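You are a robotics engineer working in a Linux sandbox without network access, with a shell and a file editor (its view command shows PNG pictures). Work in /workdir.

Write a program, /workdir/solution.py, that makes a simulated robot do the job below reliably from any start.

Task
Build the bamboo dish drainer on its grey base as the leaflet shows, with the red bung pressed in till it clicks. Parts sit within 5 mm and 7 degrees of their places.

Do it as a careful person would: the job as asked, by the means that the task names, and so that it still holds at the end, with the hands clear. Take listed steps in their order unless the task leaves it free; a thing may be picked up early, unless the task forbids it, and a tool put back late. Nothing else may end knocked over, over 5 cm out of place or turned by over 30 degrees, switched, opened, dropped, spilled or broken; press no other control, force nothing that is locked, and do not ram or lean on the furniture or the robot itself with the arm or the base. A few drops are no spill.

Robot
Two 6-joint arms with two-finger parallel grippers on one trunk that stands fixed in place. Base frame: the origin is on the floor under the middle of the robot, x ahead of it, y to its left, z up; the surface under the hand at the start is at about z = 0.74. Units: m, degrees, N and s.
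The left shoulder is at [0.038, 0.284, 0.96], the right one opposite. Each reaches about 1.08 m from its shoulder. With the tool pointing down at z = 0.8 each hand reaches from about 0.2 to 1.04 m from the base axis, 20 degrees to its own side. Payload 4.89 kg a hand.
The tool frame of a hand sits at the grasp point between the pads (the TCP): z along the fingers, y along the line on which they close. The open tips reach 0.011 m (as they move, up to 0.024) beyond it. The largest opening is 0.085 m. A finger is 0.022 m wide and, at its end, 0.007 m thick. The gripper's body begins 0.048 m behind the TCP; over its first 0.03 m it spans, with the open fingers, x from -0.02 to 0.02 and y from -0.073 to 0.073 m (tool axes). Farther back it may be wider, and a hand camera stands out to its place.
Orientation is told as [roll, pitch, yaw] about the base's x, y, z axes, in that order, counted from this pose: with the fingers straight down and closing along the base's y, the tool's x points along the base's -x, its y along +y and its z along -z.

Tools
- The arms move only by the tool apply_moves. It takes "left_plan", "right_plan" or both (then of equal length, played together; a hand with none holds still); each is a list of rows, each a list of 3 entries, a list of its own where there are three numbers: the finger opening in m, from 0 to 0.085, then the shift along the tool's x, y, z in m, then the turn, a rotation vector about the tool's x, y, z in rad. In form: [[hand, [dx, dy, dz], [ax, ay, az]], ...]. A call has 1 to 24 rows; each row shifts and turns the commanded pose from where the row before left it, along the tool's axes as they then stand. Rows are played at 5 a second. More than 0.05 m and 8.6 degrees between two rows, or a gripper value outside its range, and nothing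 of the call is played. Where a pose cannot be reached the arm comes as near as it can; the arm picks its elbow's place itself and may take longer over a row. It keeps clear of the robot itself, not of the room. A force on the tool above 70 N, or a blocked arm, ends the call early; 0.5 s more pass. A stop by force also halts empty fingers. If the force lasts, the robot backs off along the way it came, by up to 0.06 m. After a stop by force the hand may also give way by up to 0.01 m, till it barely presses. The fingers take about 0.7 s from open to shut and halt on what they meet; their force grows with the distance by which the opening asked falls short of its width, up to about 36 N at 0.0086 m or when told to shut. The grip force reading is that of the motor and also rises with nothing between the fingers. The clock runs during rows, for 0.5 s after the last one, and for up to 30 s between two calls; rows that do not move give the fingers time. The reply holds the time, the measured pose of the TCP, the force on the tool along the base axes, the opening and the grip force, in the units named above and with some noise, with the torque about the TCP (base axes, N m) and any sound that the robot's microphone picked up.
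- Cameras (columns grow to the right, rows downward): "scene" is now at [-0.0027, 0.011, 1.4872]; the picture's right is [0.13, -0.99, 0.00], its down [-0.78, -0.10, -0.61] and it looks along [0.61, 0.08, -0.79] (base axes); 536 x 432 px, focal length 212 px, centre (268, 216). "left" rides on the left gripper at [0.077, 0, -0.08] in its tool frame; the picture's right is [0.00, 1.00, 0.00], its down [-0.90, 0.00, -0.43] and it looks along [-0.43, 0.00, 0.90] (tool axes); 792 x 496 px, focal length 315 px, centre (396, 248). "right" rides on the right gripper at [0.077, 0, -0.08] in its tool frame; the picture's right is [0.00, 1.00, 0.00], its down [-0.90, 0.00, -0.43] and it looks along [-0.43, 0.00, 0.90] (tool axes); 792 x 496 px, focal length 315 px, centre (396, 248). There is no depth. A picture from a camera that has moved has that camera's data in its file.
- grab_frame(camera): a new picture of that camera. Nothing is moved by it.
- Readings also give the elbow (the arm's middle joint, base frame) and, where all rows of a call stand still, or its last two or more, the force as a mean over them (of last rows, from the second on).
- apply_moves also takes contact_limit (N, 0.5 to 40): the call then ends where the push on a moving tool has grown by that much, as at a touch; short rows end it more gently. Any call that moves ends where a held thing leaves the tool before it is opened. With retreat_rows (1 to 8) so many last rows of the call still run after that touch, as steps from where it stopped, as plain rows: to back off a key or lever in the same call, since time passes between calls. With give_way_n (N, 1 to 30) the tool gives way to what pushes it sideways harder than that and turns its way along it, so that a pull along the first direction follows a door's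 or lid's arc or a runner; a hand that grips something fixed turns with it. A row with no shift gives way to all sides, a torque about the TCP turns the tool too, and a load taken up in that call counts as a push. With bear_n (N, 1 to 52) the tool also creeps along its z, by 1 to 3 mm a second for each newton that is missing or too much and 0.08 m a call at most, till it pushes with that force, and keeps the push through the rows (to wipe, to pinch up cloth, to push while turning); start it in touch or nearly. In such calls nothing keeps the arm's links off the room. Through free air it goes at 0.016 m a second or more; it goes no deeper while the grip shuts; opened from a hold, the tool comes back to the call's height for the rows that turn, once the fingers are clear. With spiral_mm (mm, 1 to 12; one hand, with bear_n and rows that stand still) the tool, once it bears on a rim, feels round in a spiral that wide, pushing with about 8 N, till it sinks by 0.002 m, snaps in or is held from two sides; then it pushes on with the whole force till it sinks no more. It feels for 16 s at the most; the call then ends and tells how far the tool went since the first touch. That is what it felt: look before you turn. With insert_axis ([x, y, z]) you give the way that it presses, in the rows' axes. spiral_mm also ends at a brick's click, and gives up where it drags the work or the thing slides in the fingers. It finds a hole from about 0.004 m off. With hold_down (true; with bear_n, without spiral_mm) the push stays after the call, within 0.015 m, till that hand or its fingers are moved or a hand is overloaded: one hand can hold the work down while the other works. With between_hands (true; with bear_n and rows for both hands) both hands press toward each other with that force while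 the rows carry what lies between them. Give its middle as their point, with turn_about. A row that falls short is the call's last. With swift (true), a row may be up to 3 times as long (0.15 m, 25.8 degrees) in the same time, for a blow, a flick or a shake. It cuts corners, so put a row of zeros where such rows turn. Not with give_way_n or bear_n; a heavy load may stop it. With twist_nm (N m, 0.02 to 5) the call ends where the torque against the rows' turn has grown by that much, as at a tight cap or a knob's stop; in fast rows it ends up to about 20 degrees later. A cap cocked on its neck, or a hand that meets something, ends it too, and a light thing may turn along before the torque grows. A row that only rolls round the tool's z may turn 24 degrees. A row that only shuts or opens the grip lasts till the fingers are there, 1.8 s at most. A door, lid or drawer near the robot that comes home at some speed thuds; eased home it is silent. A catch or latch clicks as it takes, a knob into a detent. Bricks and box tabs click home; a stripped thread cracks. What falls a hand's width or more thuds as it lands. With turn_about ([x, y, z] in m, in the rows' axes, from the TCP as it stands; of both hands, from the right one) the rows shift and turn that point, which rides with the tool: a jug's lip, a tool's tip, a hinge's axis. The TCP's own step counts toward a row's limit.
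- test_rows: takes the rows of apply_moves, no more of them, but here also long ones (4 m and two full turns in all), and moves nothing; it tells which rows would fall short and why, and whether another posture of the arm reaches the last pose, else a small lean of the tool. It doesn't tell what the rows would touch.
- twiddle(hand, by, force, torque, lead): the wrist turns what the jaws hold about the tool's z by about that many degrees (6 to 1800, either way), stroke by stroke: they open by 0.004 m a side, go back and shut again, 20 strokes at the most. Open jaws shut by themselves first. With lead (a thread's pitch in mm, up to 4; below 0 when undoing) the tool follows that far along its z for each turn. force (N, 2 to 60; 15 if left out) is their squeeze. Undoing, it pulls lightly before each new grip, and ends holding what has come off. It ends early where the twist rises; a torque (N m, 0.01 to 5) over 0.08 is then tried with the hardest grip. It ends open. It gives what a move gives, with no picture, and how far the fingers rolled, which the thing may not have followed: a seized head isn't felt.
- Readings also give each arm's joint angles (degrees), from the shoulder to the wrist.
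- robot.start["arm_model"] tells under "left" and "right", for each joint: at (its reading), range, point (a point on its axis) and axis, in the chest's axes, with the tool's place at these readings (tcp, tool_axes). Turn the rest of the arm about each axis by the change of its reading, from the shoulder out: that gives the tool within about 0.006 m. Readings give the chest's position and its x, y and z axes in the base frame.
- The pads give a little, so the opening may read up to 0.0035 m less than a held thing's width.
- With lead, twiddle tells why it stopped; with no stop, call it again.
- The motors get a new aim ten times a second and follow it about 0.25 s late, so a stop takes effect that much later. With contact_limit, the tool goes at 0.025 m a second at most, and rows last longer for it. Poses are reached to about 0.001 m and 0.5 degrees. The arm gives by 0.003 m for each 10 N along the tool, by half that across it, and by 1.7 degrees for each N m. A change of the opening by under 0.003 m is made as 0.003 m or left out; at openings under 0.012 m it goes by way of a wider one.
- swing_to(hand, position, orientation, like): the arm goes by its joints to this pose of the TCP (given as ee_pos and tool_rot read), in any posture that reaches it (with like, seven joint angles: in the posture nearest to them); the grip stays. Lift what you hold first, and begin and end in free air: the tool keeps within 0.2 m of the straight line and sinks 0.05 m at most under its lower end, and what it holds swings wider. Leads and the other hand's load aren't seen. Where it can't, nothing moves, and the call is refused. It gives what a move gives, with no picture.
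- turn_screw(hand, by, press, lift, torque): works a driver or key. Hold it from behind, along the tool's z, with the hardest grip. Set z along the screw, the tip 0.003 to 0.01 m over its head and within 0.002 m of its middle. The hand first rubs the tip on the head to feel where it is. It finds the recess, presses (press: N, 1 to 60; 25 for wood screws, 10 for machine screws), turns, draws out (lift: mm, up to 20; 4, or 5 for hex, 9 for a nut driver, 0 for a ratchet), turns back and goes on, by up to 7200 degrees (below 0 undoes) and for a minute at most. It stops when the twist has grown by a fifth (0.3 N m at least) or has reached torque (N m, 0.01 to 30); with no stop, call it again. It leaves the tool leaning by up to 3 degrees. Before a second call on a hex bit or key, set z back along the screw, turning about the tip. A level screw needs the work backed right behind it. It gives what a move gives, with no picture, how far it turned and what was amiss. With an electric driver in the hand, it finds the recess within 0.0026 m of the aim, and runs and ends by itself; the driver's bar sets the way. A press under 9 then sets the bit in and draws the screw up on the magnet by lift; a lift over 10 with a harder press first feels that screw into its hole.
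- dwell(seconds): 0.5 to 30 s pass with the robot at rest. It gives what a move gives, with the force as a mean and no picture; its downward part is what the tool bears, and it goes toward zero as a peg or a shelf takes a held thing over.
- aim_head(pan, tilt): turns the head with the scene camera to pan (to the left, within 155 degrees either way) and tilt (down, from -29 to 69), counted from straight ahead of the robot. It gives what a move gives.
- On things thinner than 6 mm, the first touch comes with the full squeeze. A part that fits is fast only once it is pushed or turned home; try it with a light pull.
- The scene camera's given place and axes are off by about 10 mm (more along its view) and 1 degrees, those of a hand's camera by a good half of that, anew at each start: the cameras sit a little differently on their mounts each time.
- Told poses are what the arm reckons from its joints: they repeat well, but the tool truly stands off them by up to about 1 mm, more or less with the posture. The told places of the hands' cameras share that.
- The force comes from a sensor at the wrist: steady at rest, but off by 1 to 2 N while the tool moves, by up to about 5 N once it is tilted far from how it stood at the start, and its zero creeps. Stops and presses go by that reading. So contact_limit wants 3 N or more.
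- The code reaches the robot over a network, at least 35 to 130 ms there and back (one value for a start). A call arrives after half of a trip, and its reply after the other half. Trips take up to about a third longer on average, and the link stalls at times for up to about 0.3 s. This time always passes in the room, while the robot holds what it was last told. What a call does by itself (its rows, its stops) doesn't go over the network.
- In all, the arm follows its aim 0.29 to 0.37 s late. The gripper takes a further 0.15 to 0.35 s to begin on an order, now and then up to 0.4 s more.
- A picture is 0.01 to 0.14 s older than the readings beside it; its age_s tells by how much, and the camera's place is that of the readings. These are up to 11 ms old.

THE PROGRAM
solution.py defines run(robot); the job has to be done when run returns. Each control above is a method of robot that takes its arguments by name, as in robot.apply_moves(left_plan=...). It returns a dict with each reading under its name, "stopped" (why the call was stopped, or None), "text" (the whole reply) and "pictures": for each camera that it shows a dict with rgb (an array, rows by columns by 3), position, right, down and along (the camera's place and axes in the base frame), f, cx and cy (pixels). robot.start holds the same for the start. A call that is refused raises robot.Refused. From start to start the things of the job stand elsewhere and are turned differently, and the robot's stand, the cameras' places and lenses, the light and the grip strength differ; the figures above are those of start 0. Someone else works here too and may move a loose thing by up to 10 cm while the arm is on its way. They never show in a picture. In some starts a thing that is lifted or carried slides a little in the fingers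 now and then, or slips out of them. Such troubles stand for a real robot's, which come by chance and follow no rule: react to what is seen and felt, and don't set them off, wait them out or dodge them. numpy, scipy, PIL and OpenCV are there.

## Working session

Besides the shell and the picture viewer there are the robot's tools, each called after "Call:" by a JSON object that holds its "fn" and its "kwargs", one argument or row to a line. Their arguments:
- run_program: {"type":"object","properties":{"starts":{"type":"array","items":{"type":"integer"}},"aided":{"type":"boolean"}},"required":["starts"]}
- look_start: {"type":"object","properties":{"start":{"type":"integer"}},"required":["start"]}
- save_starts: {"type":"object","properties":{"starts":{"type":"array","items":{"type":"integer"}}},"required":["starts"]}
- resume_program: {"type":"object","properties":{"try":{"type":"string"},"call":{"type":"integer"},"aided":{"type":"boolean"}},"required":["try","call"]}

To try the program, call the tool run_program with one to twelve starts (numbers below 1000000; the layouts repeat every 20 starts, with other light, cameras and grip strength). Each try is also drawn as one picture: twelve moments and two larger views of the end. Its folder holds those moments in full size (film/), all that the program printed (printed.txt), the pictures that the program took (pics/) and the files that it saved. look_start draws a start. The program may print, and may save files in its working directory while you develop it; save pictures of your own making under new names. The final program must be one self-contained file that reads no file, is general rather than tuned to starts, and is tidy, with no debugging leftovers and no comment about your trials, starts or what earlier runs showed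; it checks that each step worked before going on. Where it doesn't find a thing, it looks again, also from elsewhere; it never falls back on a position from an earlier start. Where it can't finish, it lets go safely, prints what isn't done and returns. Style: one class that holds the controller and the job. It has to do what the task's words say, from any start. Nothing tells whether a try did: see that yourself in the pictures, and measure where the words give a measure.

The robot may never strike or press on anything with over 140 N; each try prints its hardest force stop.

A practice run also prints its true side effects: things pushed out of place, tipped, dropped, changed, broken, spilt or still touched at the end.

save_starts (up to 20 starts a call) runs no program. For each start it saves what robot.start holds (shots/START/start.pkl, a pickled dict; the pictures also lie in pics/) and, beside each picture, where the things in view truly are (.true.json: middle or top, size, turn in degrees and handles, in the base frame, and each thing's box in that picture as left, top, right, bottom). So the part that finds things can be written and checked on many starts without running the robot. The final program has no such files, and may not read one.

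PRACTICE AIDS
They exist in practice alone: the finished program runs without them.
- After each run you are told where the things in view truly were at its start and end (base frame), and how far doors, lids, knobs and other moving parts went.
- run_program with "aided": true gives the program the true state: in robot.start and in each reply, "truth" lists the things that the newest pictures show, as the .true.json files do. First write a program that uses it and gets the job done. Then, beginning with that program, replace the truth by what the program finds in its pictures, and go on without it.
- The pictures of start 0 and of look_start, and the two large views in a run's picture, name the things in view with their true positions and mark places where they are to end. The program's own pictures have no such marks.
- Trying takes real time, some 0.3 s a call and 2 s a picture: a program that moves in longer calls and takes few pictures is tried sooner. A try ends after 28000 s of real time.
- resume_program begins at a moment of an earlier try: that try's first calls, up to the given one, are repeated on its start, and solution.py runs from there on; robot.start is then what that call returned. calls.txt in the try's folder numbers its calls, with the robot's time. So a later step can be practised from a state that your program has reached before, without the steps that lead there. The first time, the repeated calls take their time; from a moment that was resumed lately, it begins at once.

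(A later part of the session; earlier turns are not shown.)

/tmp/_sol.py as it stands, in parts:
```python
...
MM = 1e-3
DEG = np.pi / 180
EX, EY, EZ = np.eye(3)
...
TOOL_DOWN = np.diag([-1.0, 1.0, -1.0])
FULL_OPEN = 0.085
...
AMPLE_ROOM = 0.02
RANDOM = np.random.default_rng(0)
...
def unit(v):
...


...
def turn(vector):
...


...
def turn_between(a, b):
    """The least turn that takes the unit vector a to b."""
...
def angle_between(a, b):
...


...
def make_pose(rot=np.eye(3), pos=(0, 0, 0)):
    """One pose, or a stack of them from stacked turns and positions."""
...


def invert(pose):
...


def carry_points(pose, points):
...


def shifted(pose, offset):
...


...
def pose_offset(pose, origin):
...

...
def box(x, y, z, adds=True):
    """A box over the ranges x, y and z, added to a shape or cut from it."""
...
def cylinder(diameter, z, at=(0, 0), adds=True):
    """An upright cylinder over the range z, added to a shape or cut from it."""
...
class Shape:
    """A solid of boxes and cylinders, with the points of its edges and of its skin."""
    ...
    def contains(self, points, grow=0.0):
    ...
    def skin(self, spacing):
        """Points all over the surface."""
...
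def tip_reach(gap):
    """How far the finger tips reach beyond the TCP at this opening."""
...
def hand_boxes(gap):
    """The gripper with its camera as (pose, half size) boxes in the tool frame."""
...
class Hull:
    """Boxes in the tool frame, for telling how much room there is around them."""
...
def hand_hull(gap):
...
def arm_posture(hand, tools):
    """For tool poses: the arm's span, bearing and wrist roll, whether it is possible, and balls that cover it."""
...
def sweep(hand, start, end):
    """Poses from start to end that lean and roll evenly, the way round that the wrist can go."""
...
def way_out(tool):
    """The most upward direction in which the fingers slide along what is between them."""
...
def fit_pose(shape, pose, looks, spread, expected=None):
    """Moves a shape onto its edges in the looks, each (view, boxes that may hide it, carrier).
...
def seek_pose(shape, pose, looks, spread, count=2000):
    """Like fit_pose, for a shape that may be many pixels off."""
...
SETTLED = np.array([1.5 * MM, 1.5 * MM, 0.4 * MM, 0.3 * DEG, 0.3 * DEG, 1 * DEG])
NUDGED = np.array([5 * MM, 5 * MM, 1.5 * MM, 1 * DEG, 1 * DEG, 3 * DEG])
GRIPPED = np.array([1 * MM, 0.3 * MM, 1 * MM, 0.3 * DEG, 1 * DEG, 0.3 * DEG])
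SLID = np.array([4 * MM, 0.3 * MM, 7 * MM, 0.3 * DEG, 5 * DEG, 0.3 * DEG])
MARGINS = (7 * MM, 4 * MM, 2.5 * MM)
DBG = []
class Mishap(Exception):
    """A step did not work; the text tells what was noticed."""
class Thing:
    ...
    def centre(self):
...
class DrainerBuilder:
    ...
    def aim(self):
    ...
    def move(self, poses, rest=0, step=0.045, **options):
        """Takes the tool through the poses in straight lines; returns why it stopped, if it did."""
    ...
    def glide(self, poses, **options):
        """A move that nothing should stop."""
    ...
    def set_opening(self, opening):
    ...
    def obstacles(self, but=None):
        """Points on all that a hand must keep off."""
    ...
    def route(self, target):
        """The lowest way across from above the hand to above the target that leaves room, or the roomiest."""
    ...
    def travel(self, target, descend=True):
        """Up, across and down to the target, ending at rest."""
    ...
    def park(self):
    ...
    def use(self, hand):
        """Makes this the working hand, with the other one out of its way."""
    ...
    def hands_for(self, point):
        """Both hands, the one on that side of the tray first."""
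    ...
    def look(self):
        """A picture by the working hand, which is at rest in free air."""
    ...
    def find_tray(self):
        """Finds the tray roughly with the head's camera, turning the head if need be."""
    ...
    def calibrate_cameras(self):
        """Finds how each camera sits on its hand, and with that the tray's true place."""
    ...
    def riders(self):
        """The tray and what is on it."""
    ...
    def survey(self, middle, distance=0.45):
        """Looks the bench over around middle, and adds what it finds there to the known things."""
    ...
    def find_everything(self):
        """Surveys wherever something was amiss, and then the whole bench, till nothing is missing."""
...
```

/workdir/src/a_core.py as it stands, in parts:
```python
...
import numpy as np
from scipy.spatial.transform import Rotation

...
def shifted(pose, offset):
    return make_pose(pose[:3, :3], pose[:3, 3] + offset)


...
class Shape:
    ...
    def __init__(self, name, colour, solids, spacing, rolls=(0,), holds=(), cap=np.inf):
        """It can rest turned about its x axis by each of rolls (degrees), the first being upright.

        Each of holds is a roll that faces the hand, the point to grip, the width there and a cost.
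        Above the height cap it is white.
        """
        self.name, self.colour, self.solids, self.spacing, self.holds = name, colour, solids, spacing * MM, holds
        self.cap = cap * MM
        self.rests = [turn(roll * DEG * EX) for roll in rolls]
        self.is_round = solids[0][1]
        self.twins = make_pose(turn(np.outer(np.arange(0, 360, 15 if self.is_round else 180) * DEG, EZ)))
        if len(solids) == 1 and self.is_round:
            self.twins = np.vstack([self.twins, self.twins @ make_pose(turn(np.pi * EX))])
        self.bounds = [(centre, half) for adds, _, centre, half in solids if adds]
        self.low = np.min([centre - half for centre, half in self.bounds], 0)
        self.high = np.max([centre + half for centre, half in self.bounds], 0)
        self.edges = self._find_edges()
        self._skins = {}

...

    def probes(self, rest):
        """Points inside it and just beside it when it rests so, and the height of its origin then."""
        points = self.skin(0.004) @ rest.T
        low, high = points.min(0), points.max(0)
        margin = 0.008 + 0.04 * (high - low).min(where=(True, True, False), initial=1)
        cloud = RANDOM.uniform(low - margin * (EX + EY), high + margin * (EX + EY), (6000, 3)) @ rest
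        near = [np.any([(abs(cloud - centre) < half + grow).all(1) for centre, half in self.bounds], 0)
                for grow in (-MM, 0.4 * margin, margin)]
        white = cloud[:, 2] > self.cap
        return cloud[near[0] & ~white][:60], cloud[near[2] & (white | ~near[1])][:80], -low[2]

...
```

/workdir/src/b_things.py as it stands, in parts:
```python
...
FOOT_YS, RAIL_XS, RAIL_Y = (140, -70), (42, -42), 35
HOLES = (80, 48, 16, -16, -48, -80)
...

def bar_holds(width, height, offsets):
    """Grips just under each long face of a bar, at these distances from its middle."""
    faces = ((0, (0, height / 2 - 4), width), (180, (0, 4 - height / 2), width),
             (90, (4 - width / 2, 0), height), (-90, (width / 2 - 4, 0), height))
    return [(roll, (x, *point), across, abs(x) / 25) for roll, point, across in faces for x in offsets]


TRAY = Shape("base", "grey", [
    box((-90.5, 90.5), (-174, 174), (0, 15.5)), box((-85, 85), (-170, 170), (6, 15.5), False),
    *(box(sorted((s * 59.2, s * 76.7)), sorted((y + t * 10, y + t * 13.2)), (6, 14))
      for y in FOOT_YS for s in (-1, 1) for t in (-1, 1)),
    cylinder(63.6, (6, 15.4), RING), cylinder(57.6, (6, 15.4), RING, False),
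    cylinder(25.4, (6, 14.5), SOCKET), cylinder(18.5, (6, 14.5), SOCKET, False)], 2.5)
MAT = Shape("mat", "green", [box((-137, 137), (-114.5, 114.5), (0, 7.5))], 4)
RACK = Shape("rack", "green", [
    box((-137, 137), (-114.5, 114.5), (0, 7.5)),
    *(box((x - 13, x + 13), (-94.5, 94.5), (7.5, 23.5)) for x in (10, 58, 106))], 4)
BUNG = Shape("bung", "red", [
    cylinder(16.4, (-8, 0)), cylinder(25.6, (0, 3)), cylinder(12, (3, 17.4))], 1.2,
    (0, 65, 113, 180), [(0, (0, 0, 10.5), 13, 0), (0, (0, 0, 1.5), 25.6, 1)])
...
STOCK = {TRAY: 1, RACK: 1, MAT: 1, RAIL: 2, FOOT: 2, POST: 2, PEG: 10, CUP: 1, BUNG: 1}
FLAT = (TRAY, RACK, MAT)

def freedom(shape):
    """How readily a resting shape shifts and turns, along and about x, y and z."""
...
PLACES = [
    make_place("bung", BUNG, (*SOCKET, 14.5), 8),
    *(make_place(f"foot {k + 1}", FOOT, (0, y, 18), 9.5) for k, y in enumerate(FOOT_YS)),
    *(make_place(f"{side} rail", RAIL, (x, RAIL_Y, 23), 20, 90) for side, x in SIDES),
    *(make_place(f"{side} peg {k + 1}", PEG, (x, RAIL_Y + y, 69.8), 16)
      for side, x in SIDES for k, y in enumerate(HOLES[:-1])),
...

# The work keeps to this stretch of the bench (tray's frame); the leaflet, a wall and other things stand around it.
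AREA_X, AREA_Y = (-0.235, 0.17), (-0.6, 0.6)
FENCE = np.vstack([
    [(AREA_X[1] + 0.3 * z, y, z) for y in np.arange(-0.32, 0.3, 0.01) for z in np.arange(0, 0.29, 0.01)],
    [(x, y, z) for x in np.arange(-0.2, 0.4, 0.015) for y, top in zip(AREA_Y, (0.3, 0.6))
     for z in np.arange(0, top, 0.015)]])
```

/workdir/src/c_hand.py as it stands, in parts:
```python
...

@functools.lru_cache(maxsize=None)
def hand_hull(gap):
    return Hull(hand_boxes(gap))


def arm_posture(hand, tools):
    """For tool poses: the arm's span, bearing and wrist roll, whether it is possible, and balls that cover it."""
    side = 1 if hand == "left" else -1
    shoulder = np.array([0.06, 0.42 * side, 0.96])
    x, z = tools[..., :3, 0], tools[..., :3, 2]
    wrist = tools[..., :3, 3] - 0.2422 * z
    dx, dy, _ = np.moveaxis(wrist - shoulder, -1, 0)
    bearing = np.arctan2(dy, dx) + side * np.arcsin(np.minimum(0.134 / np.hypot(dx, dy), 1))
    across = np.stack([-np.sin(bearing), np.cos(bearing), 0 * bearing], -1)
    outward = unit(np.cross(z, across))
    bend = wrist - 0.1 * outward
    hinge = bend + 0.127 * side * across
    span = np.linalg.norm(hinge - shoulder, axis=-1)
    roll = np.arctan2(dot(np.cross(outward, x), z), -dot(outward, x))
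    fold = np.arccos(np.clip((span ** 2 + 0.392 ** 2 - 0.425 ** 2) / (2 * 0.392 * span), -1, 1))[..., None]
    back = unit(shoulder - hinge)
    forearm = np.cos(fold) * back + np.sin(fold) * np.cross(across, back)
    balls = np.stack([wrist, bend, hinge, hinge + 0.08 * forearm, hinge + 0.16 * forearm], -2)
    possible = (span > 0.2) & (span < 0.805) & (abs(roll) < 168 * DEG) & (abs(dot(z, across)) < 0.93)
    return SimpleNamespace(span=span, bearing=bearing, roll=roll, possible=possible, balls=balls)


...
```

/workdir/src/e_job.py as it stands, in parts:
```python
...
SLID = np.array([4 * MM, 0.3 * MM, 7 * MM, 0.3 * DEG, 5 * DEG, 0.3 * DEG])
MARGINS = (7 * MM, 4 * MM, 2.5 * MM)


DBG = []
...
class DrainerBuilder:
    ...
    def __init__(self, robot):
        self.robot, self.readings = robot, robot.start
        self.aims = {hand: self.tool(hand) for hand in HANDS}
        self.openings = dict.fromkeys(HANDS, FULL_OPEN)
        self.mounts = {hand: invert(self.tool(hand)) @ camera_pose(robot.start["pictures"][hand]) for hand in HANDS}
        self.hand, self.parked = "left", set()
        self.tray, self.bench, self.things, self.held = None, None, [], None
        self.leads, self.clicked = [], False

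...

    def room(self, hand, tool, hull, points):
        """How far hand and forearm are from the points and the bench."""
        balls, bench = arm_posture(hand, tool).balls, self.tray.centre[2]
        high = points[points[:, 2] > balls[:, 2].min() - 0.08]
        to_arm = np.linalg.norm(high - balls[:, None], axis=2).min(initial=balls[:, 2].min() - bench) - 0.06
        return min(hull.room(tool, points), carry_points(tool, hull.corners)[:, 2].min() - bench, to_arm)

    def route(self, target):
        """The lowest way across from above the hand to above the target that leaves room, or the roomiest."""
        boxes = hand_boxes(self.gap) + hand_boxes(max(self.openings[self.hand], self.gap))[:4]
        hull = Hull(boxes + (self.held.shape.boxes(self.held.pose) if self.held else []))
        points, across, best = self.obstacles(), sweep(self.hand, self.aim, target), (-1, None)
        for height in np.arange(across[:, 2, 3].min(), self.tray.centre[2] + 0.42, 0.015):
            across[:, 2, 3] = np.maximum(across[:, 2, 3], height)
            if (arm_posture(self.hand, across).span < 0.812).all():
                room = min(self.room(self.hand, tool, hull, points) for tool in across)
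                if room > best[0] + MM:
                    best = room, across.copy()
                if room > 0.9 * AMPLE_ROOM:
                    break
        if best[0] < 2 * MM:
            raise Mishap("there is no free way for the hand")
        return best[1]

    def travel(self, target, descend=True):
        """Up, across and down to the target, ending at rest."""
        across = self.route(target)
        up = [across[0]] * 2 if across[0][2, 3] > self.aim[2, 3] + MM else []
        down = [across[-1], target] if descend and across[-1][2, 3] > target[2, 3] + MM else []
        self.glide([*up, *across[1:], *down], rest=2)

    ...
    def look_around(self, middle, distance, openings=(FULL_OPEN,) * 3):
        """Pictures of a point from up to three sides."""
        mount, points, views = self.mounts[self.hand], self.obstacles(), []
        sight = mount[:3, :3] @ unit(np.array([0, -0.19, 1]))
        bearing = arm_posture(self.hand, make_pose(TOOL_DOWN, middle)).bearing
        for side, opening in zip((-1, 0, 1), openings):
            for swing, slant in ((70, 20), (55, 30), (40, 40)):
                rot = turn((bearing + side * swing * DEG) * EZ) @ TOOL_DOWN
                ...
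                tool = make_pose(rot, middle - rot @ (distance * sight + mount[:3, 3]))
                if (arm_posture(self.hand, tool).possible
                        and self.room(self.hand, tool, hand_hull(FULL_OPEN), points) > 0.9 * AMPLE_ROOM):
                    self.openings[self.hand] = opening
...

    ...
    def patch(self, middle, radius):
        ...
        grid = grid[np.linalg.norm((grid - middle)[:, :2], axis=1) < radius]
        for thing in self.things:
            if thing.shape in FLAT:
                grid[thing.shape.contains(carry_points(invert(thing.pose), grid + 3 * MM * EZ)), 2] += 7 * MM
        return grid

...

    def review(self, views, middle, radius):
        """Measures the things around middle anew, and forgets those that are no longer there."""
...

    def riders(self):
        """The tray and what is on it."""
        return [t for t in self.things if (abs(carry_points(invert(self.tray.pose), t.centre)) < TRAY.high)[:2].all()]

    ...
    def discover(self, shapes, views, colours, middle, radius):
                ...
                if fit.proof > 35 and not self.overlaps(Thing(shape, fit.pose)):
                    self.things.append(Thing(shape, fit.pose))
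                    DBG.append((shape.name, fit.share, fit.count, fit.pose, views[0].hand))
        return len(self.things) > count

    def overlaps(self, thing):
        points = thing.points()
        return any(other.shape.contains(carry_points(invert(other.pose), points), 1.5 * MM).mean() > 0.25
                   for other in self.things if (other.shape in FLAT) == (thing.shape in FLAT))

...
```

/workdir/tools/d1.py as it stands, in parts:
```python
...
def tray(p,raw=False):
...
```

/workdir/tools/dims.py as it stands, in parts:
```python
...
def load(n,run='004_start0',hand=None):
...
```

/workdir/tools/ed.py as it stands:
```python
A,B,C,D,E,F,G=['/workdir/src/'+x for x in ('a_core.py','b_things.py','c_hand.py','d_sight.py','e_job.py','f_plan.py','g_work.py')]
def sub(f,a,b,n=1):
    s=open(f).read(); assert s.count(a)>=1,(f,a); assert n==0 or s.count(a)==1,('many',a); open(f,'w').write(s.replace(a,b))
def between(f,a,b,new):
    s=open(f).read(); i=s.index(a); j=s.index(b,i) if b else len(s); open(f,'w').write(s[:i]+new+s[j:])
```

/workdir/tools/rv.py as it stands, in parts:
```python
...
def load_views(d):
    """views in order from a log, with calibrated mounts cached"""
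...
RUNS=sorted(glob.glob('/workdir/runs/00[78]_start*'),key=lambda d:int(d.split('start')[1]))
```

```bash
cd /workdir && python3 - <<'EOF'
exec(open('tools/ed.py').read())
sub(A,'from scipy.spatial.transform import Rotation','from scipy.spatial import cKDTree\nfrom scipy.spatial.transform import Rotation')
sub(A,'return make_pose(pose[:3, :3], pose[:3, 3] + offset)','return make_pose(pose[..., :3, :3], pose[..., :3, 3] + offset)')
sub(A,'Each of holds is a roll that faces the hand, the point to grip, the width there and a cost.','Each of holds is a roll and a yaw that face the hand, the point to grip, the width there and a cost.')
sub(A,'''    def probes(self, rest):''','''    def aligned(self, target, pose):
        """The target pose, turned within the shape's symmetry to be as like the other pose as can be."""
        twins = target @ self.twins
        nearest = twins[np.einsum("nij,ij->n", twins[:, :3, :3], pose[:3, :3]).argmax()]
        if not self.is_round:
            return nearest
        return make_pose(turn_between(pose[:3, 2], nearest[:3, 2]) @ pose[:3, :3], nearest[:3, 3])

    def probes(self, rest):''')
between(B,'def bar_holds','TRAY = Shape','''def bar_holds(width, height, offsets):
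    """Grips just under each long face of a bar, at these distances from its middle."""
    faces = ((0, (0, height / 2 - 4), width), (180, (0, 4 - height / 2), width),
             (90, (4 - width / 2, 0), height), (-90, (width / 2 - 4, 0), height))
    return [(roll, 0, (x, *point), across, abs(x) / 25) for roll, point, across in faces for x in offsets]


def round_holds(*spots):
    """Grips across the axis of a round shape, each at a height, with the width there and a cost."""
    return [(0, 0, (0, 0, z), width, cost) for z, width, cost in spots]


''')
between(B,'BUNG = Shape','STOCK = ','''BUNG = Shape("bung", "red", [cylinder(16.4, (-8, 0)), cylinder(25.6, (0, 3)), cylinder(12, (3, 17.4))], 1.2,
             (0, 65, 113, 180), round_holds((10.5, 13, 0), (1.5, 25.6, 3)))
FOOT = Shape("foot", "wood", [
    box((-83.7, 83.7), (-8.9, 8.9), (-12, 12)),
    *(box((x - 10.5, x + 10.5), (-8.9, 8.9), (2, 12), False) for x in RAIL_XS)], 2,
    (0, 90, 180), bar_holds(18, 24, (0, -18, 18)) + [(0, 90, (0, y, 8), 63, 3) for y in (-4, 0, 4)])
RAIL = Shape("rail", "wood", [
    box((-124.6, 124.6), (-10, 10), (-13, 13)),
    *(box((y - RAIL_Y - 9.5, y - RAIL_Y + 9.5), (-10, 10), (-13, -4), False) for y in FOOT_YS),
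    *(cylinder(12.8, (-3, 13), (x, 0), False) for x in HOLES)], 2,
    (0, 90, 180), bar_holds(20, 26, (0, -32, 32, -75, 75)))
PEG = Shape("peg", "wood", [cylinder(11.9, (-49.8, 49.8))], 2.5,
            (0, 90), round_holds((38, 12, 0), (22, 12, 1), (0, 12, 2)))
POST = Shape("post", "wood", [cylinder(11.9, (-74.5, 50.5)), cylinder(17, (50.5, 74.5))], 2.5,
             (0, 89), round_holds((63, 17, 0), (28, 12, 1), (-10, 12, 2)), cap=50)
CUP = Shape("cup", "steel", [cylinder(55.5, (-47.5, 47.5)), cylinder(53.5, (-45.5, 47.5), adds=False)], 2.5,
            (0, 90), round_holds((36, 55.5, 0), (10, 55.5, 1), (-36, 55.5, 3)))
''')
sub(B,'FLAT = (TRAY, RACK, MAT)','''FLAT = {TRAY: 6 * MM, RACK: 8.5 * MM, MAT: 8 * MM}
JOINTS = {RAIL: (FOOT, np.outer(RAIL_XS, EX) * MM), PEG: (RAIL, np.outer(HOLES, EX) * MM)}
JOINTS[POST] = JOINTS[PEG]''')
sub(B,'(x, RAIL_Y, 23), 20, 90)','(x, RAIL_Y, 23), 11, 90)')
between(B,'# The work keeps',None,'''# The work keeps to this stretch of the bench (tray's frame); the leaflet, a wall and other things stand around it.
AREA_X, AREA_Y = (-0.235, 0.17), (-0.6, 0.6)
ARM_LIMIT = 0.549
FENCE = np.vstack([
    [(AREA_X[1] + 0.3 * z, y, z) for y in np.arange(-0.32, 0.3, 0.01) for z in np.arange(0, 0.29, 0.01)],
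    [(x, y * 1.025, z) for x in np.arange(-0.3, 0.4, 0.015) for y, top in zip(AREA_Y, (0.3, 0.5))
     for z in np.arange(0, top, 0.015)]])
''')
sub(C,'''    balls = np.stack([wrist, bend, hinge, hinge + 0.08 * forearm, hinge + 0.16 * forearm], -2)''',
'''    balls = np.stack([wrist, bend, *(hinge + length * forearm for length in (0, 0.08, 0.16, 0.392))], -2)''')
between(C,'@functools.lru_cache(maxsize=None)\ndef grips',None,'''@functools.lru_cache(maxsize=None)
def grips(shape):
    """The ways to grip a shape: the tool's pose in its frame, the width, and how awkward it is.

    A firm grip is one to set the part in with.
    """
    pad_spots = ((0, 11, 0), (0, 6, 0.7), (0, 3.5, 2), (5, 6, 1), (-5, 6, 1), (7.6, 3.4, 2.5), (-7.6, 3.4, 2.5))
    found = []
    for roll, yaw, point, width, cost in shape.holds:
        pitches = range(-165, 181, 15) if shape.is_round or yaw else (0, -20, 20, -35, 35)
        for pitch, (aside, bite, poor) in itertools.product(pitches, pad_spots):
            rot = turn(yaw * DEG * EZ) @ turn(roll * DEG * EX) @ TOOL_DOWN @ turn(pitch * DEG * EY)
            pos = np.multiply(point, MM) + rot @ (aside * MM, 0, bite * MM - tip_reach(width * MM))
            firm = cost < 3 and poor < 2.5 and abs(pitch) <= (30 if shape is BUNG else 60)
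            found.append(SimpleNamespace(tool=make_pose(rot, pos), width=width * MM, firm=firm,
                                         cost=cost + poor + min(max(pitch, 0) / 15, 2)))
    hulls = [hand_hull(round(grip.width + 0.002, 4)) for grip in found]
    return [grip for grip, hull in zip(found, hulls) if hull.room(grip.tool, shape.skin(0.002)) > 0.6 * MM]
''')

between(E,'    def room(self','    def route','''    def level(self, points):
        """The height of the bench, or of what lies flat on it, under each point."""
        heights = np.full(len(points), self.bench[2, 3])
        for thing in self.things:
            if thing.shape in FLAT:
                over = (abs(carry_points(invert(thing.pose), points)) < thing.shape.high)[:, :2].all(1)
                heights += over * FLAT[thing.shape]
        return heights

    def arm_room(self, balls, points=None):
        """How far the arm is from the wall, the bench and the points."""
        room = np.minimum(ARM_LIMIT + self.bench[1, 3] - balls[..., 1], balls[..., 2] - self.bench[2, 3] - 0.06).min(-1)
        if points is None:
            return room
        high = points[points[:, 2] > balls[:, 2].min() - 0.08]
        return np.min(np.linalg.norm(high - balls[:, None], axis=2) - 0.06, initial=room)

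    def hand_room(self, tool, hull, points):
        """How far the hand is from the points and from what is under it."""
        corners = carry_points(tool, hull.corners)
        return min(hull.room(tool, points), (corners[:, 2] - self.level(corners)).min())

    def room(self, tool, hull, points):
        return min(self.hand_room(tool, hull, points), self.arm_room(arm_posture(self.hand, tool).balls, points))

''')
between(E,'    def route','    def travel','''    def route(self, target):
        """The lowest way across from above the hand to above the target that leaves room, or the roomiest."""
        boxes = hand_boxes(self.gap) + hand_boxes(max(self.openings[self.hand], self.gap))[:4]
        hull = Hull(boxes + (self.held.shape.boxes(self.held.pose) if self.held else []))
        points, across, best = self.obstacles(), sweep(self.hand, self.aim, target), (-1, None)
        for height in np.arange(across[:, 2, 3].min(), self.bench[2, 3] + 0.42, 0.015):
            across[:, 2, 3] = np.maximum(across[:, 2, 3], height)
            if (arm_posture(self.hand, across).span < 0.812).all():
                room = min(self.hand_room(tool, hull, points) for tool in across)
                if room > best[0] + MM:
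                    best = room, across.copy()
                if room > 0.9 * AMPLE_ROOM:
                    break
        if best[0] < 2 * MM:
            raise Mishap("there is no free way for the hand")
        for tool in best[1][1:-1]:
            tool[1, 3] += 1.3 * min(self.arm_room(arm_posture(self.hand, tool).balls) - 0.01, 0)
        return best[1]

''')
sub(E,'''            for swing, slant in ((70, 20), (55, 30), (40, 40)):''','''            for swing, slant in ((70, 20), (55, 30), (40, 40), (70, 5), (35, 20), (35, 0)):''')
sub(E,'''                if (arm_posture(self.hand, tool).possible
                        and self.room(self.hand, tool, hand_hull(FULL_OPEN), points) > 0.9 * AMPLE_ROOM):''',
'''                if arm_posture(self.hand, tool).possible and self.room(tool, hand_hull(FULL_OPEN), points) > 0.018:''')
between(E,'        for thing in self.things:\n            if thing.shape in FLAT:\n                grid[','        return grid','        grid[:, 2] = self.level(grid)\n')
between(E,'    def review','    def riders','''    def at_rest(self, thing):
        """Its pose, put right in height and tilt if it plainly stands on its seat or on level ground."""
        pose, shape = thing.pose, thing.shape
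        up = np.sign(pose[2, 2]) * pose[:3, 2]
        if shape in FLAT or angle_between(up, EZ) > 3 * DEG:
            return pose
        if thing in self.riders():
            height = self.tray.centre[2] + next(place for place in PLACES if place.shape is shape).pose[2, 3]
        else:
            height = self.level(thing.centre[None])[0] - shape.low[2]
        if abs(height - pose[2, 3]) > 3.5 * MM:
            return pose
        return make_pose(turn_between(up, EZ) @ pose[:3, :3], (*pose[:2, 3], height))

    def review(self, views, middle, radius):
        """Measures the things around middle anew, and forgets those that are no longer there."""
        for thing in list(self.things):
            shape = thing.shape
            if np.linalg.norm((thing.points() - middle)[:, :2], axis=1).min() > radius:
                continue
            if shape.colour == "green" and len(views) < 2:
                continue
            looks = self.looks(views, thing)
            fit = fit_pose(shape, thing.pose, looks, SETTLED * freedom(shape), self.at_rest(thing))
            if fit.count >= 30 and fit.share < 0.6:
                wider = seek_pose(shape, thing.pose, looks, NUDGED * freedom(shape))
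                fit = wider if wider.share > fit.share + 0.15 else fit
            DBG.append(("review", shape.name, fit.share, fit.count, pose_offset(fit.pose, thing.pose)))
            if fit.count >= 30 and fit.share >= 0.45:
                change = fit.pose @ invert(thing.pose)
                for rider in self.riders() if thing is self.tray else [thing]:
                    rider.pose = change @ rider.pose
            elif fit.count >= 40 and thing is not self.tray:
                self.things.remove(thing)
                self.leads.append(thing.centre)

''')
sub(E,'''        points = thing.points()
        return any(other.shape.contains(carry_points(invert(other.pose), points), 1.5 * MM).mean() > 0.25
                   for other in self.things if (other.shape in FLAT) == (thing.shape in FLAT))''',
'''        """Whether a thing would be in the bench or in another thing."""
        points = thing.points()
        return points[:, 2].min() < self.bench[2, 3] - 3.5 * MM or any(
            other.shape.contains(carry_points(invert(other.pose), points), 1.5 * MM).mean() > 0.25
            for other in self.things if (other.shape in FLAT) == (thing.shape in FLAT))''')
sub(E,'''                    self.things.append(Thing(shape, fit.pose))
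''','''                    self.things.append(Thing(shape, self.at_rest(Thing(shape, fit.pose))))
''')
sub(E,'''        return [t for t in self.things if (abs(carry_points(invert(self.tray.pose), t.centre)) < TRAY.high)[:2].all()]''',
'''        return [thing for thing in self.things if self.on_tray(thing)]

    def on_tray(self, thing):
        return (abs(carry_points(invert(self.tray.pose), thing.centre)) < TRAY.high)[:2].all()''')
sub(E,'if thing in self.riders():','if self.on_tray(thing):')
EOF
cat > src/f_plan.py <<'EOF'

    # ------------------------------------------------------------ planning

    def occupant(self, place):
        """The thing that sits in a place, if any."""
        for thing in self.things:
            if thing.shape is place.shape:
                offset = pose_offset(thing.pose, thing.shape.aligned(self.tray.pose @ place.pose, thing.pose))
                if (np.linalg.norm(offset[:3]) < 4.5 * MM and abs(offset[2]) < 3 * MM
                        and np.linalg.norm(offset[3:]) < 6 * DEG):
                    return thing
        return None

    def seat(self, place):
        """Where a part has to go to fit the notches or the hole that take it, as they stand now."""
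        pose = self.tray.pose @ place.pose
        if place.shape not in JOINTS:
            return pose
        carrier, joints = JOINTS[place.shape]
        carriers = [self.occupant(other) for other in PLACES if other.shape is carrier]
        if not all(carriers):
            raise Mishap(f"a {carrier.name} is out of its place")
        points = np.vstack([carry_points(thing.pose, joints) for thing in carriers])
        points[:, 2] = pose[2, 3]
        across = abs((points - pose[:3, 3]) @ pose[:3, :3]) * (place.shape is not RAIL, 1, 0)
        points = points[across.max(1) < 0.012]
        way = unit(points[-1] - points[0]) if len(points) > 1 else pose[:3, 0]
        return make_pose(turn_between(pose[:3, 0], way * np.sign(way @ pose[:3, 0])) @ pose[:3, :3], points.mean(0))

    def strain(self, hand, tools, widths):
        """How awkward tool poses are for an arm; infinite where it can't take them or rise from them."""
        here, above = arm_posture(hand, tools), arm_posture(hand, shifted(tools, 0.12 * EZ))
        lean, room = angle_between(tools[..., :3, 2], -EZ), self.arm_room(here.balls)
        cost = (lean / (28 * DEG)) ** 2 + (here.roll / (130 * DEG)) ** 4 + np.maximum(above.span - 0.76, 0) / 0.02
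        cost += np.maximum(0.025 - room, 0) / 0.006 + self.whim * RANDOM.random(cost.shape)
        for row, width in enumerate(widths):
            lowest = (tools[row, :, 2, :3] @ hand_hull(width).corners.T).min(1) + tools[row, :, 2, 3]
            cost[row, lowest < self.bench[2, 3] + MM] = np.inf
        return np.where(here.possible & above.possible & (lean < 68 * DEG) & (room > 0.006), cost, np.inf)

    def crowding(self, hand, tool, width, points):
        """What it costs to stand so near other things, and the best opening there."""
        shut = self.hand_room(tool, hand_hull(width), points)
        best = np.inf, FULL_OPEN
        if shut < MM or self.arm_room(arm_posture(hand, tool).balls, points) < 0.006:
            return best
        for rank, margin in enumerate(MARGINS):
            opening = round(width + 2 * margin, 4)
            room = min(shut, self.hand_room(tool, hand_hull(opening), points))
            if room > MM and 0.7 * rank < best[0]:
                best = min(best, (0.7 * rank + 4 * max(1 - room / 0.007, 0) ** 2, opening))
        return best

    def plan(self, hand, thing, goals, options, goal_costs=0):
        """The easiest of the grips in options for bringing a thing to one of the goal poses, or None.

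        Stances are checked for room only once they are the easiest ones left.
        """
        starts = [thing.pose] if thing is self.held else thing.pose @ thing.shape.twins
        points, widths = self.obstacles(thing), [grip.width for grip in options]
        tools = [np.array(poses) @ np.array([grip.tool for grip in options])[:, None] for poses in (starts, goals)]
        costs = [self.strain(hand, tools[0], widths) + [[grip.cost] for grip in options],
                 self.strain(hand, tools[1], widths) + goal_costs]
        if thing is self.held:
            costs[0][:] = 0
        near = [points[cKDTree(np.array(poses)[:, :2, 3]).query(points[:, :2])[0] < 0.3] for poses in (starts, goals)]
        totals, openings, best = costs[0].min(1) + costs[1].min(1), {}, SimpleNamespace(cost=np.inf)
        while totals.min() < best.cost - len(openings) / 500 and len(openings) < 6000:
            row = totals.argmin()
            columns = [cost[row].argmin() for cost in costs]
            for end, column in enumerate(columns):
                if (end, row, column) not in openings and (end or thing is not self.held):
                    cost, openings[end, row, column] = self.crowding(hand, tools[end][row, column], widths[row], near[end])
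                    costs[end][row, column] += cost
                    if cost == np.inf:
                        break
            totals[row] = costs[0][row].min() + costs[1][row].min()
            cost = costs[0][row, columns[0]] + costs[1][row, columns[1]]
            if cost < best.cost:
                best = SimpleNamespace(
                    cost=cost, hand=hand, thing=thing, grip=options[row], twin=thing.shape.twins[columns[0]],
                    goal=goals[columns[1]], openings=[openings.get((end, row, columns[end])) for end in (0, 1)])
        return best if best.cost < np.inf else None

    def clearings(self, thing, rest, slacks=(0,)):
        """Poses in which a thing could be let go to rest so, well away from all else, and their costs.

        With a slack it is let go that many degrees askew, and rights itself.
        """
        shape, (x, y) = thing.shape, np.mgrid[AREA_X[0]:AREA_X[1]:42j, AREA_Y[0]:AREA_Y[1]:120j]
        grid = carry_points(self.bench, np.dstack([x, y, 0 * x]))
        spots = grid[1:-1, 1:-1].reshape(-1, 3)
        edges = [carry_points(t.pose, t.shape.edges[0]) if t.shape in FLAT else t.points()
                 for t in self.things if t is not thing]
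        tree = cKDTree(np.vstack(edges + [grid[0], grid[-1], grid[:, 0], grid[:, -1]])[:, :2])
        footprint = np.linspace(shape.low, shape.high, 9) * (EZ if shape.is_round else EX) @ rest.T
        aside = spots[:, 1] - self.tray.centre[1]
        poses, costs = [], []
        for rot in turn(np.outer(np.arange(0, 360, 15) * DEG, EZ)):
            room = tree.query((spots[:, None] + footprint @ rot.T)[..., :2])[0].min(1) - shape.high[1]
            cost = np.maximum(0.045 - room, 0) / 0.012 + 2 * abs(aside) + np.where(room < 0.008, np.inf, 0)
            for zone in (aside < -0.2, abs(aside) <= 0.2, aside > 0.2):
                spot = np.flatnonzero(zone)[cost[zone].argmin()]
                for slack in slacks:
                    leaning = rot @ turn(slack * DEG * (EY if shape.is_round else EX)) @ rest
                    height = self.level(spots[[spot]])[0] - (shape.skin(0.002) @ leaning[2]).min()
                    poses.append(make_pose(leaning, (*spots[spot, :2], height)))
                    costs.append(cost[spot] + (slack / 10) ** 2)
        return np.array(poses), np.array(costs)

    def easiest(self, things, goals, options, goal_costs=0):
        """The first plan for one of the things that is easy, or else the easiest, or None."""
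        plans = []
        for thing in things:
            for hand in self.hands_for(thing.centre):
                plan = self.plan(hand, thing, goals, options, goal_costs)
                if plan:
                    plan.cost += hand != self.hand
                    plans.append(plan)
                    if plan.cost < 2.5:
                        return plan
        return min(plans, key=lambda plan: plan.cost, default=None)

    def plan_filling(self, place):
        """A plan that sets a part into the place, or else one that brings a part nearer to that."""
        shape, seated = place.shape, [self.occupant(other) for other in PLACES]
        loose = sorted((t for t in self.things if t.shape is shape and t not in seated), key=lambda t: t.centre[0])
        loose = [thing for thing in loose if self.on_tray(thing)] or loose
        if not loose:
            raise Mishap(f"no {shape.name} is to be found")
        plan = self.easiest(loose, self.seat(place) @ shape.twins, [grip for grip in grips(shape) if grip.firm])
        if plan:
            plan.place = place
            return plan
        for thing in loose:
            stages = [(turn_between(thing.pose[2, :3], EZ), (0,))]
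            if shape in (PEG, POST):
                stages = [(shape.rests[1], (0,))]
            elif angle_between(thing.pose[:3, 2], EZ) > 30 * DEG:
                stages.insert(0, (shape.rests[0], (0, -12, 12, -24, 24)))
            for rest, slacks in stages:
                goals, costs = self.clearings(thing, rest, slacks)
                plan = self.easiest([thing], goals, grips(shape), costs)
                if plan:
                    plan.place = None
                    return plan
        raise Mishap(f"there is no way to grip a {shape.name}")
EOF
cat > src/g_work.py <<'EOF'

    # ------------------------------------------------------------ picking and placing

    def line_up(self, target, tolerance=0.2 * MM):
        """Goes to a target close by, and corrects the aim till the readings say that the hand is there."""
        self.glide([target], rest=2, step=0.01)
        for _ in range(3):
            error = target[:3, 3] - self.tool()[:3, 3]
            DBG.append(("line", error))
            if np.linalg.norm(error) > 4 * MM:
                raise Mishap("the arm falls short of its aim")
            if np.linalg.norm(error[:2]) < tolerance:
                return
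            self.glide([shifted(self.aim, 0.8 * error)], rest=1)

    def above(self, tool, thing):
        """The tool's pose, drawn back till the fingers are clear of the thing."""
        rise = thing.points()[:, 2].max() - tool[2, 3] + 0.04
        return shifted(tool, np.clip(rise, 0.03, 0.12) * way_out(tool))

    def pick(self, plan):
        thing, grip = plan.thing, plan.grip
        self.use(plan.hand)
        self.openings[self.hand] = plan.openings[0]
        self.travel(self.above(thing.pose @ plan.twin @ grip.tool, thing))
        self.review([self.look()], thing.centre, 0.04)
        if thing not in self.things:
            raise Mishap(f"the {thing.shape.name} is no longer where it was")
        tool = thing.pose @ plan.twin @ grip.tool
        self.line_up(self.above(tool, thing), 0.7 * MM)
        self.glide([tool], contact_limit=6)
        self.set_opening(0)
        if not -3.5 * MM < self.gap - grip.width < 2.5 * MM:
            self.leads.append(thing.centre)
            self.set_opening(plan.openings[0])
            raise Mishap(f"the fingers have missed the {thing.shape.name}")
        self.things.remove(thing)
        miss = carry_points(invert(self.tool()), tool[:3, 3]) * (1, 0, 1)
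        self.held, thing.grip, thing.pose = thing, grip, shifted(invert(grip.tool), miss)
        self.glide([shifted(self.aim, 0.02 * EZ)], contact_limit=15)

    def check_grip(self, view):
        """Measures how the held thing sits in the fingers."""
        held, looks = self.held, [(view, view.hand_boxes, view.tool)]
        fit = fit_pose(held.shape, held.pose, looks, GRIPPED)
        if fit.share < 0.85:
            slid = seek_pose(held.shape, held.pose, looks, SLID, 6000)
            fit = slid if slid.share > fit.share + 0.06 else fit
        DBG.append(("grip", held.shape.name, fit.share, fit.count, pose_offset(fit.pose, held.pose)))
        if fit.share > 0.4:
            held.pose = fit.pose

    def tool_for(self, goal):
        """The pose of the tool, near its present one, that puts the held thing at the goal."""
        return self.held.shape.aligned(goal, self.aim @ self.held.pose) @ invert(self.held.pose)

    def press(self, seated, force, beyond=2 * MM):
        """Pushes straight down with about that force at most; returns how far the tool stays above seated."""
        drop = self.aim[2, 3] - seated[2, 3] + beyond
        self.move([shifted(self.aim, -drop * EZ)], step=max(drop / 14, MM), contact_limit=force)
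        DBG.append(("press", self.tool()[:3, 3] - seated[:3, 3], self.readings[self.hand + "_force"], self.readings["stopped"]))
        return self.tool()[2, 3] - seated[2, 3]

    def push_in(self, place, seated):
        """Pushes the held part into its seat, feeling around for the way in; tells whether it went."""
        for offset in FEELERS:
            self.line_up(shifted(seated, (place.depth + 2.5 * MM) * EZ + offset))
            height = self.press(seated, 7)
            if 2 * MM < height < place.depth + 1.5 * MM:
                height = self.press(seated, 7)
            if height < (place.depth - 2.5 * MM if place.shape is BUNG else 2.5 * MM):
                return True
            self.glide([shifted(self.aim, (place.depth + 2.5 * MM - height) * EZ)], step=0.005)
        return False

    def set_in(self, plan):
        place = plan.place
        self.travel(shifted(plan.goal @ invert(self.held.pose), (place.depth + 0.025) * EZ))
        for attempt in range(3):
            for height in (0.025, 0.007):
                if attempt or height < 0.025:
                    self.glide([shifted(self.tool_for(self.seat(place)), (place.depth + height) * EZ)], rest=2, step=0.01)
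                view = self.look()
                self.check_grip(view)
                self.review([view], self.seat(place)[:3, 3], 0.11 if place.shape is RAIL else 0.03)
            seated = self.tool_for(self.seat(place))
            if self.push_in(place, seated):
                if place.shape is BUNG:
                    self.press(seated, 28, 0.012)
                    self.glide([shifted(self.tool(), 2 * MM * EZ)])
                self.let_go(plan.openings[1], self.seat(place))
                if not self.occupant(place):
                    raise Mishap(f"the {place.name} doesn't sit in its place")
                return
        raise Mishap(f"the {place.name} doesn't go in")

    def set_down(self, plan):
        """Puts the held thing down at a clearing."""
        self.travel(shifted(plan.goal @ invert(self.held.pose), 0.025 * EZ))
        self.check_grip(self.look())
        tool = self.tool_for(plan.goal)
        self.glide([shifted(tool, 0.008 * EZ)], step=0.01)
        self.press(tool, 3, MM)
        upright = angle_between(plan.goal[:3, 2], EZ) < 30 * DEG
        self.let_go(plan.openings[1], make_pose(turn_between(plan.goal[:3, 2], EZ) @ plan.goal[:3, :3], plan.goal[:3, 3])
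                    if upright else plan.goal)

    def let_go(self, opening, expected):
        """Opens the fingers, draws the hand back and looks where the thing has come to rest."""
        thing, self.held = self.held, None
        thing.pose = thing.shape.aligned(expected, self.tool() @ thing.pose)
        self.things.append(thing)
        self.set_opening(opening)
        self.glide([self.above(self.aim, thing)], rest=2, step=0.012)
        self.review([self.look()], thing.centre, 0.03)

    # ------------------------------------------------------------ the whole job

    def fill(self, place):
        plan = self.plan_filling(place)
        DBG.append(("plan", plan))
        self.pick(plan)
        (self.set_in if plan.place else self.set_down)(plan)

    def recover(self):
        """Gets the hand clear, and rid of what it holds."""
        self.aims[self.hand] = self.tool()
        self.move([shifted(self.aim, 0.05 * way_out(self.aim))], rest=2, step=0.012)
        if self.held:
            thing = self.held
            goals, costs = self.clearings(thing, thing.shape.rests[thing.shape in (PEG, POST)], (0, -12, 12, -24, 24))
            plan = self.plan(self.hand, thing, goals, [thing.grip], costs)
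            if plan:
                self.set_down(plan)

    def open_places(self):
        return [place for place in PLACES if not self.occupant(place)]

    def build(self):
        self.find_tray()
        self.calibrate_cameras()
        tries, troubled, inspected = dict.fromkeys([place.name for place in PLACES], 0), True, False
        while not (inspected and not self.open_places()):
            try:
                if troubled or self.leads:
                    self.find_everything()
                    troubled = False
                if not self.open_places():
                    self.survey(self.tray.centre, 0.4)
                    inspected = True
                    continue
                place, inspected = self.open_places()[0], False
                tries[place.name] += 1
                if tries[place.name] > 7:
                    break
                self.whim = tries[place.name] - 1
                self.fill(place)
            except Mishap as mishap:
                print("Trouble:", mishap)
                troubled = True
                self.recover()
        self.use(self.hand)
        self.park()
        print("Not done:", [place.name for place in self.open_places()])
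EOF
python3 - <<'EOF'
exec(open('/workdir/tools/ed.py').read())
sub(E,'MARGINS = (7 * MM, 4 * MM, 2.5 * MM)','''MARGINS = (7 * MM, 4 * MM, 2.5 * MM)
FEELERS = [radius * MM * turn(angle * DEG * EZ)[0] for radius, angles in
           ((0, [0]), (0.9, range(0, 360, 90)), (1.6, range(45, 360, 90))) for angle in angles]''')
sub(E,'self.leads, self.clicked = [], False','self.leads, self.clicked, self.whim = [], False, 0')
EOF
cat > tools/t_plan.py <<'EOF'
exec(open('tools/rv.py').read())
SH={s.name:s for s in STOCK}
def desc(p):
    t0=p.thing.pose@p.twin@p.grip.tool; t1=p.goal@p.grip.tool
    f=lambda t:'lean %2.0f roll %4.0f span %.2f'%(angle_between(t[:3,2],-EZ)/DEG,arm_posture(p.hand,t).roll/DEG,arm_posture(p.hand,t).span)
    return '%-5s c%.1f w%.0f gc%.1f open %s | %s | %s'%(p.hand,p.cost,p.grip.width*1000,p.grip.cost,[round(o*1000) for o in p.openings],f(t0),f(t1))
for d in RUNS:
    k=int(d.split('start')[1])
    if str(k) not in sys.argv[1:]: continue
    job,views=load_views(d)
    job.things=[job.tray]+[Thing(SH[n],p) for n,p in pickle.load(open(d+'/things.pkl','rb'))[1:]]
    print('start',k)
    for n in range(30):
        if not job.open_places(): break
        pl=job.open_places()[0]; t=time.time()
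        try: p=job.plan_filling(pl)
        except Mishap as e: print(e); break
        job.hand=p.hand
        if p.cost>1.5 or not p.place or time.time()-t>2: print('  %-11s %s %s %.1fs'%(pl.name,'set  ' if p.place else 'STAGE',desc(p),time.time()-t), '' if p.place else ((p.goal[:3,3]-job.tray.centre)*1000,p.goal[:3,2]))
        g=p.goal
        if not p.place and angle_between(g[:3,2],EZ)<.6: g=make_pose(turn_between(g[:3,2],EZ)@g[:3,:3],g[:3,3])
        p.thing.pose=g; p.thing.pose=job.at_rest(p.thing)
EOF
export OMP_NUM_THREADS=1 OPENBLAS_NUM_THREADS=1; (python3 tools/t_survey.py 0 > /tmp/o0 & sleep 1; python3 tools/t_survey.py 1 > /tmp/o1; wait); cat /tmp/o0 /tmp/o1 | cut -c1-70
```

```text
Traceback (most recent call last):
  File "/workdir/tools/t_survey.py", line 16, in <module>
    print(k,round(time.time()-t),{s.name: job.missing(s) for s in STOCK if job.missing(s)},'maxerr',abs(E).max(0),{n:round(float(min(s for m,s,*c in DBG if m==n)),2) for n,*_ in DBG})
                                                                                                                           ~~~~~^^^^^^^^^^^^^^^^^^^^^^^^^^^^^^^^^^
ValueError: could not convert string to float: 'base'
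Traceback (most recent call last):
  File "/workdir/tools/t_survey.py", line 16, in <module>
    print(k,round(time.time()-t),{s.name: job.missing(s) for s in STOCK if job.missing(s)},'maxerr',abs(E).max(0),{n:round(float(min(s for m,s,*c in DBG if m==n)),2) for n,*_ in DBG})
                                                                                                                           ~~~~~^^^^^^^^^^^^^^^^^^^^^^^^^^^^^^^^^^
ValueError: could not convert string to float: 'base'
```

```bash
cd /workdir && sed -i 's/^    E=\[\]/    E=[]; DBG[:]=[x for x in DBG if x[0]!="review"]/' tools/t_survey.py
export OMP_NUM_THREADS=1 OPENBLAS_NUM_THREADS=1; (python3 tools/t_survey.py 0 > /tmp/o0 & sleep 1; python3 tools/t_survey.py 1 > /tmp/o1; wait); cat /tmp/o0 /tmp/o1 | cut -c1-70;  (python3 tools/t_plan.py 0 2 3 4 7 > /tmp/o0 & sleep 1; python3 tools/t_plan.py 12 15 16 17 19 > /tmp/o1; wait); cat /tmp/o0 /tmp/o1 | sed 's/array//g'
```

```text
0 23 {} maxerr [0.28 0.74 0.87] {'mat': 0.91, 'rail': 0.97, 'foot': 0.
     bung 0.8 566 [-197.29 -428.75   11.88] [-0.92 -0.03 -0.39] right
2 22 {} maxerr [0.59 0.57 1.1 ] {'mat': 0.89, 'rail': 0.95, 'foot': 0.
4 20 {} maxerr [1.13 0.47 0.74] {'mat': 0.89, 'rail': 0.97, 'foot': 0.
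12 23 {} maxerr [1.22 1.19 0.91] {'mat': 0.85, 'rail': 0.96, 'foot': 0
     bung 0.74 568 [  87.87 -460.65   10.66] [-0.03 -0.93 -0.36] right
16 24 {} maxerr [0.79 0.54 0.9 ] {'mat': 0.89, 'rail': 0.96, 'foot': 0
3 24 {} maxerr [0.93 0.63 0.58] {'mat': 0.73, 'rail': 0.95, 'foot': 0.
7 20 {} maxerr [0.99 1.16 0.83] {'mat': 0.9, 'rail': 0.95, 'foot': 0.9
15 20 {} maxerr [1.24 0.72 1.39] {'mat': 0.85, 'rail': 0.96, 'foot': 0
17 24 {} maxerr [0.45 1.06 0.98] {'mat': 0.92, 'rail': 0.97, 'foot': 0
     cup 0.74 765 [-183.68 -368.91   52.69] [-0.29  0.    0.96] right
19 24 {} maxerr [0.89 0.52 0.76] {'mat': 0.9, 'rail': 0.99, 'foot': 0.
start 0
there is no way to grip a bung
start 2
  bung        set   right c2.2 w13 gc0.7 open [27, 27] | lean  0 roll  -29 span 0.58 | lean  0 roll    3 span 0.50 0.3s 
  foot 1      set   left  c1.0 w18 gc0.0 open [32, 32] | lean  0 roll  -10 span 0.36 | lean  0 roll    4 span 0.44 2.2s 
  far rail    set   left  c0.1 w20 gc0.0 open [34, 34] | lean  0 roll  -22 span 0.38 | lean  0 roll  -76 span 0.52 2.2s 
  far peg 1   set   right c1.6 w12 gc0.0 open [26, 26] | lean 15 roll    6 span 0.32 | lean 15 roll  -10 span 0.69 0.4s 
  cup         set   right c0.0 w56 gc0.0 open [70, 70] | lean  0 roll   -2 span 0.38 | lean  0 roll    6 span 0.58 2.5s 
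start 3
  bung        set   right c2.2 w13 gc0.7 open [27, 27] | lean  0 roll   -1 span 0.39 | lean  0 roll   -6 span 0.51 0.4s 
  foot 2      STAGE left  c5.1 w63 gc5.0 open [77, 77] | lean  0 roll   68 span 0.42 | lean  0 roll   29 span 0.42 2.4s (([-175.74,   -4.83,   12.  ]), ([-0., -0.,  1.]))
  far peg 1   set   right c1.6 w12 gc0.0 open [26, 26] | lean 15 roll    2 span 0.41 | lean 15 roll   -5 span 0.69 0.0s 
start 4
  bung        set   left  c4.1 w13 gc2.0 open [27, 27] | lean 15 roll  -42 span 0.69 | lean 15 roll   41 span 0.57 0.8s 
start 7
there is no way to grip a bung
start 12
there is no way to grip a bung
start 15
  bung        set   left  c1.5 w13 gc1.0 open [27, 27] | lean  0 roll  -50 span 0.65 | lean  0 roll  -10 span 0.57 0.6s 
  foot 1      set   left  c0.0 w18 gc0.0 open [32, 32] | lean  0 roll   -9 span 0.37 | lean  0 roll    9 span 0.45 2.3s 
  far rail    set   left  c0.1 w20 gc0.0 open [34, 34] | lean  0 roll  -22 span 0.38 | lean  0 roll  -72 span 0.54 2.4s 
  cup         set   right c0.0 w56 gc0.0 open [70, 70] | lean  0 roll    5 span 0.28 | lean  0 roll   -5 span 0.55 2.5s 
start 16
  bung        set   right c2.2 w13 gc0.7 open [27, 27] | lean  0 roll  -48 span 0.28 | lean  0 roll  -12 span 0.50 0.3s 
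  far peg 1   set   right c1.6 w12 gc0.0 open [26, 26] | lean 15 roll   -2 span 0.37 | lean 15 roll  -10 span 0.69 0.0s 
start 17
  bung        set   right c2.3 w13 gc0.7 open [27, 27] | lean  0 roll  -47 span 0.47 | lean  0 roll  -52 span 0.63 0.4s 
  foot 2      STAGE left  c8.4 w24 gc1.7 open [38, 38] | lean  0 roll  151 span 0.53 | lean  0 roll  -69 span 0.49 2.0s (([-175.74,   -4.87,    9.42]), ([-1.  ,  0.01, -0.  ]))
  foot 2      STAGE left  c14.6 w63 gc7.5 open [77, 77] | lean 15 roll   21 span 0.40 | lean 63 roll    6 span 0.73 1.1s (([-175.74,   -4.87,   13.59]), ([-0.21,  0.  ,  0.98]))
  far peg 1   set   left  c2.2 w12 gc0.0 open [26, 26] | lean 15 roll   -8 span 0.77 | lean 15 roll    5 span 0.58 0.1s 
  far peg 4   set   right c1.8 w12 gc0.0 open [26, 26] | lean 15 roll    7 span 0.49 | lean 15 roll   32 span 0.74 0.0s 
start 19
  bung        set   right c2.2 w13 gc0.7 open [27, 27] | lean  0 roll   -7 span 0.57 | lean  0 roll    3 span 0.50 0.3s 
  far peg 1   set   right c1.6 w12 gc0.0 open [26, 26] | lean 15 roll   -8 span 0.39 | lean 15 roll  -10 span 0.69 0.0s 
```

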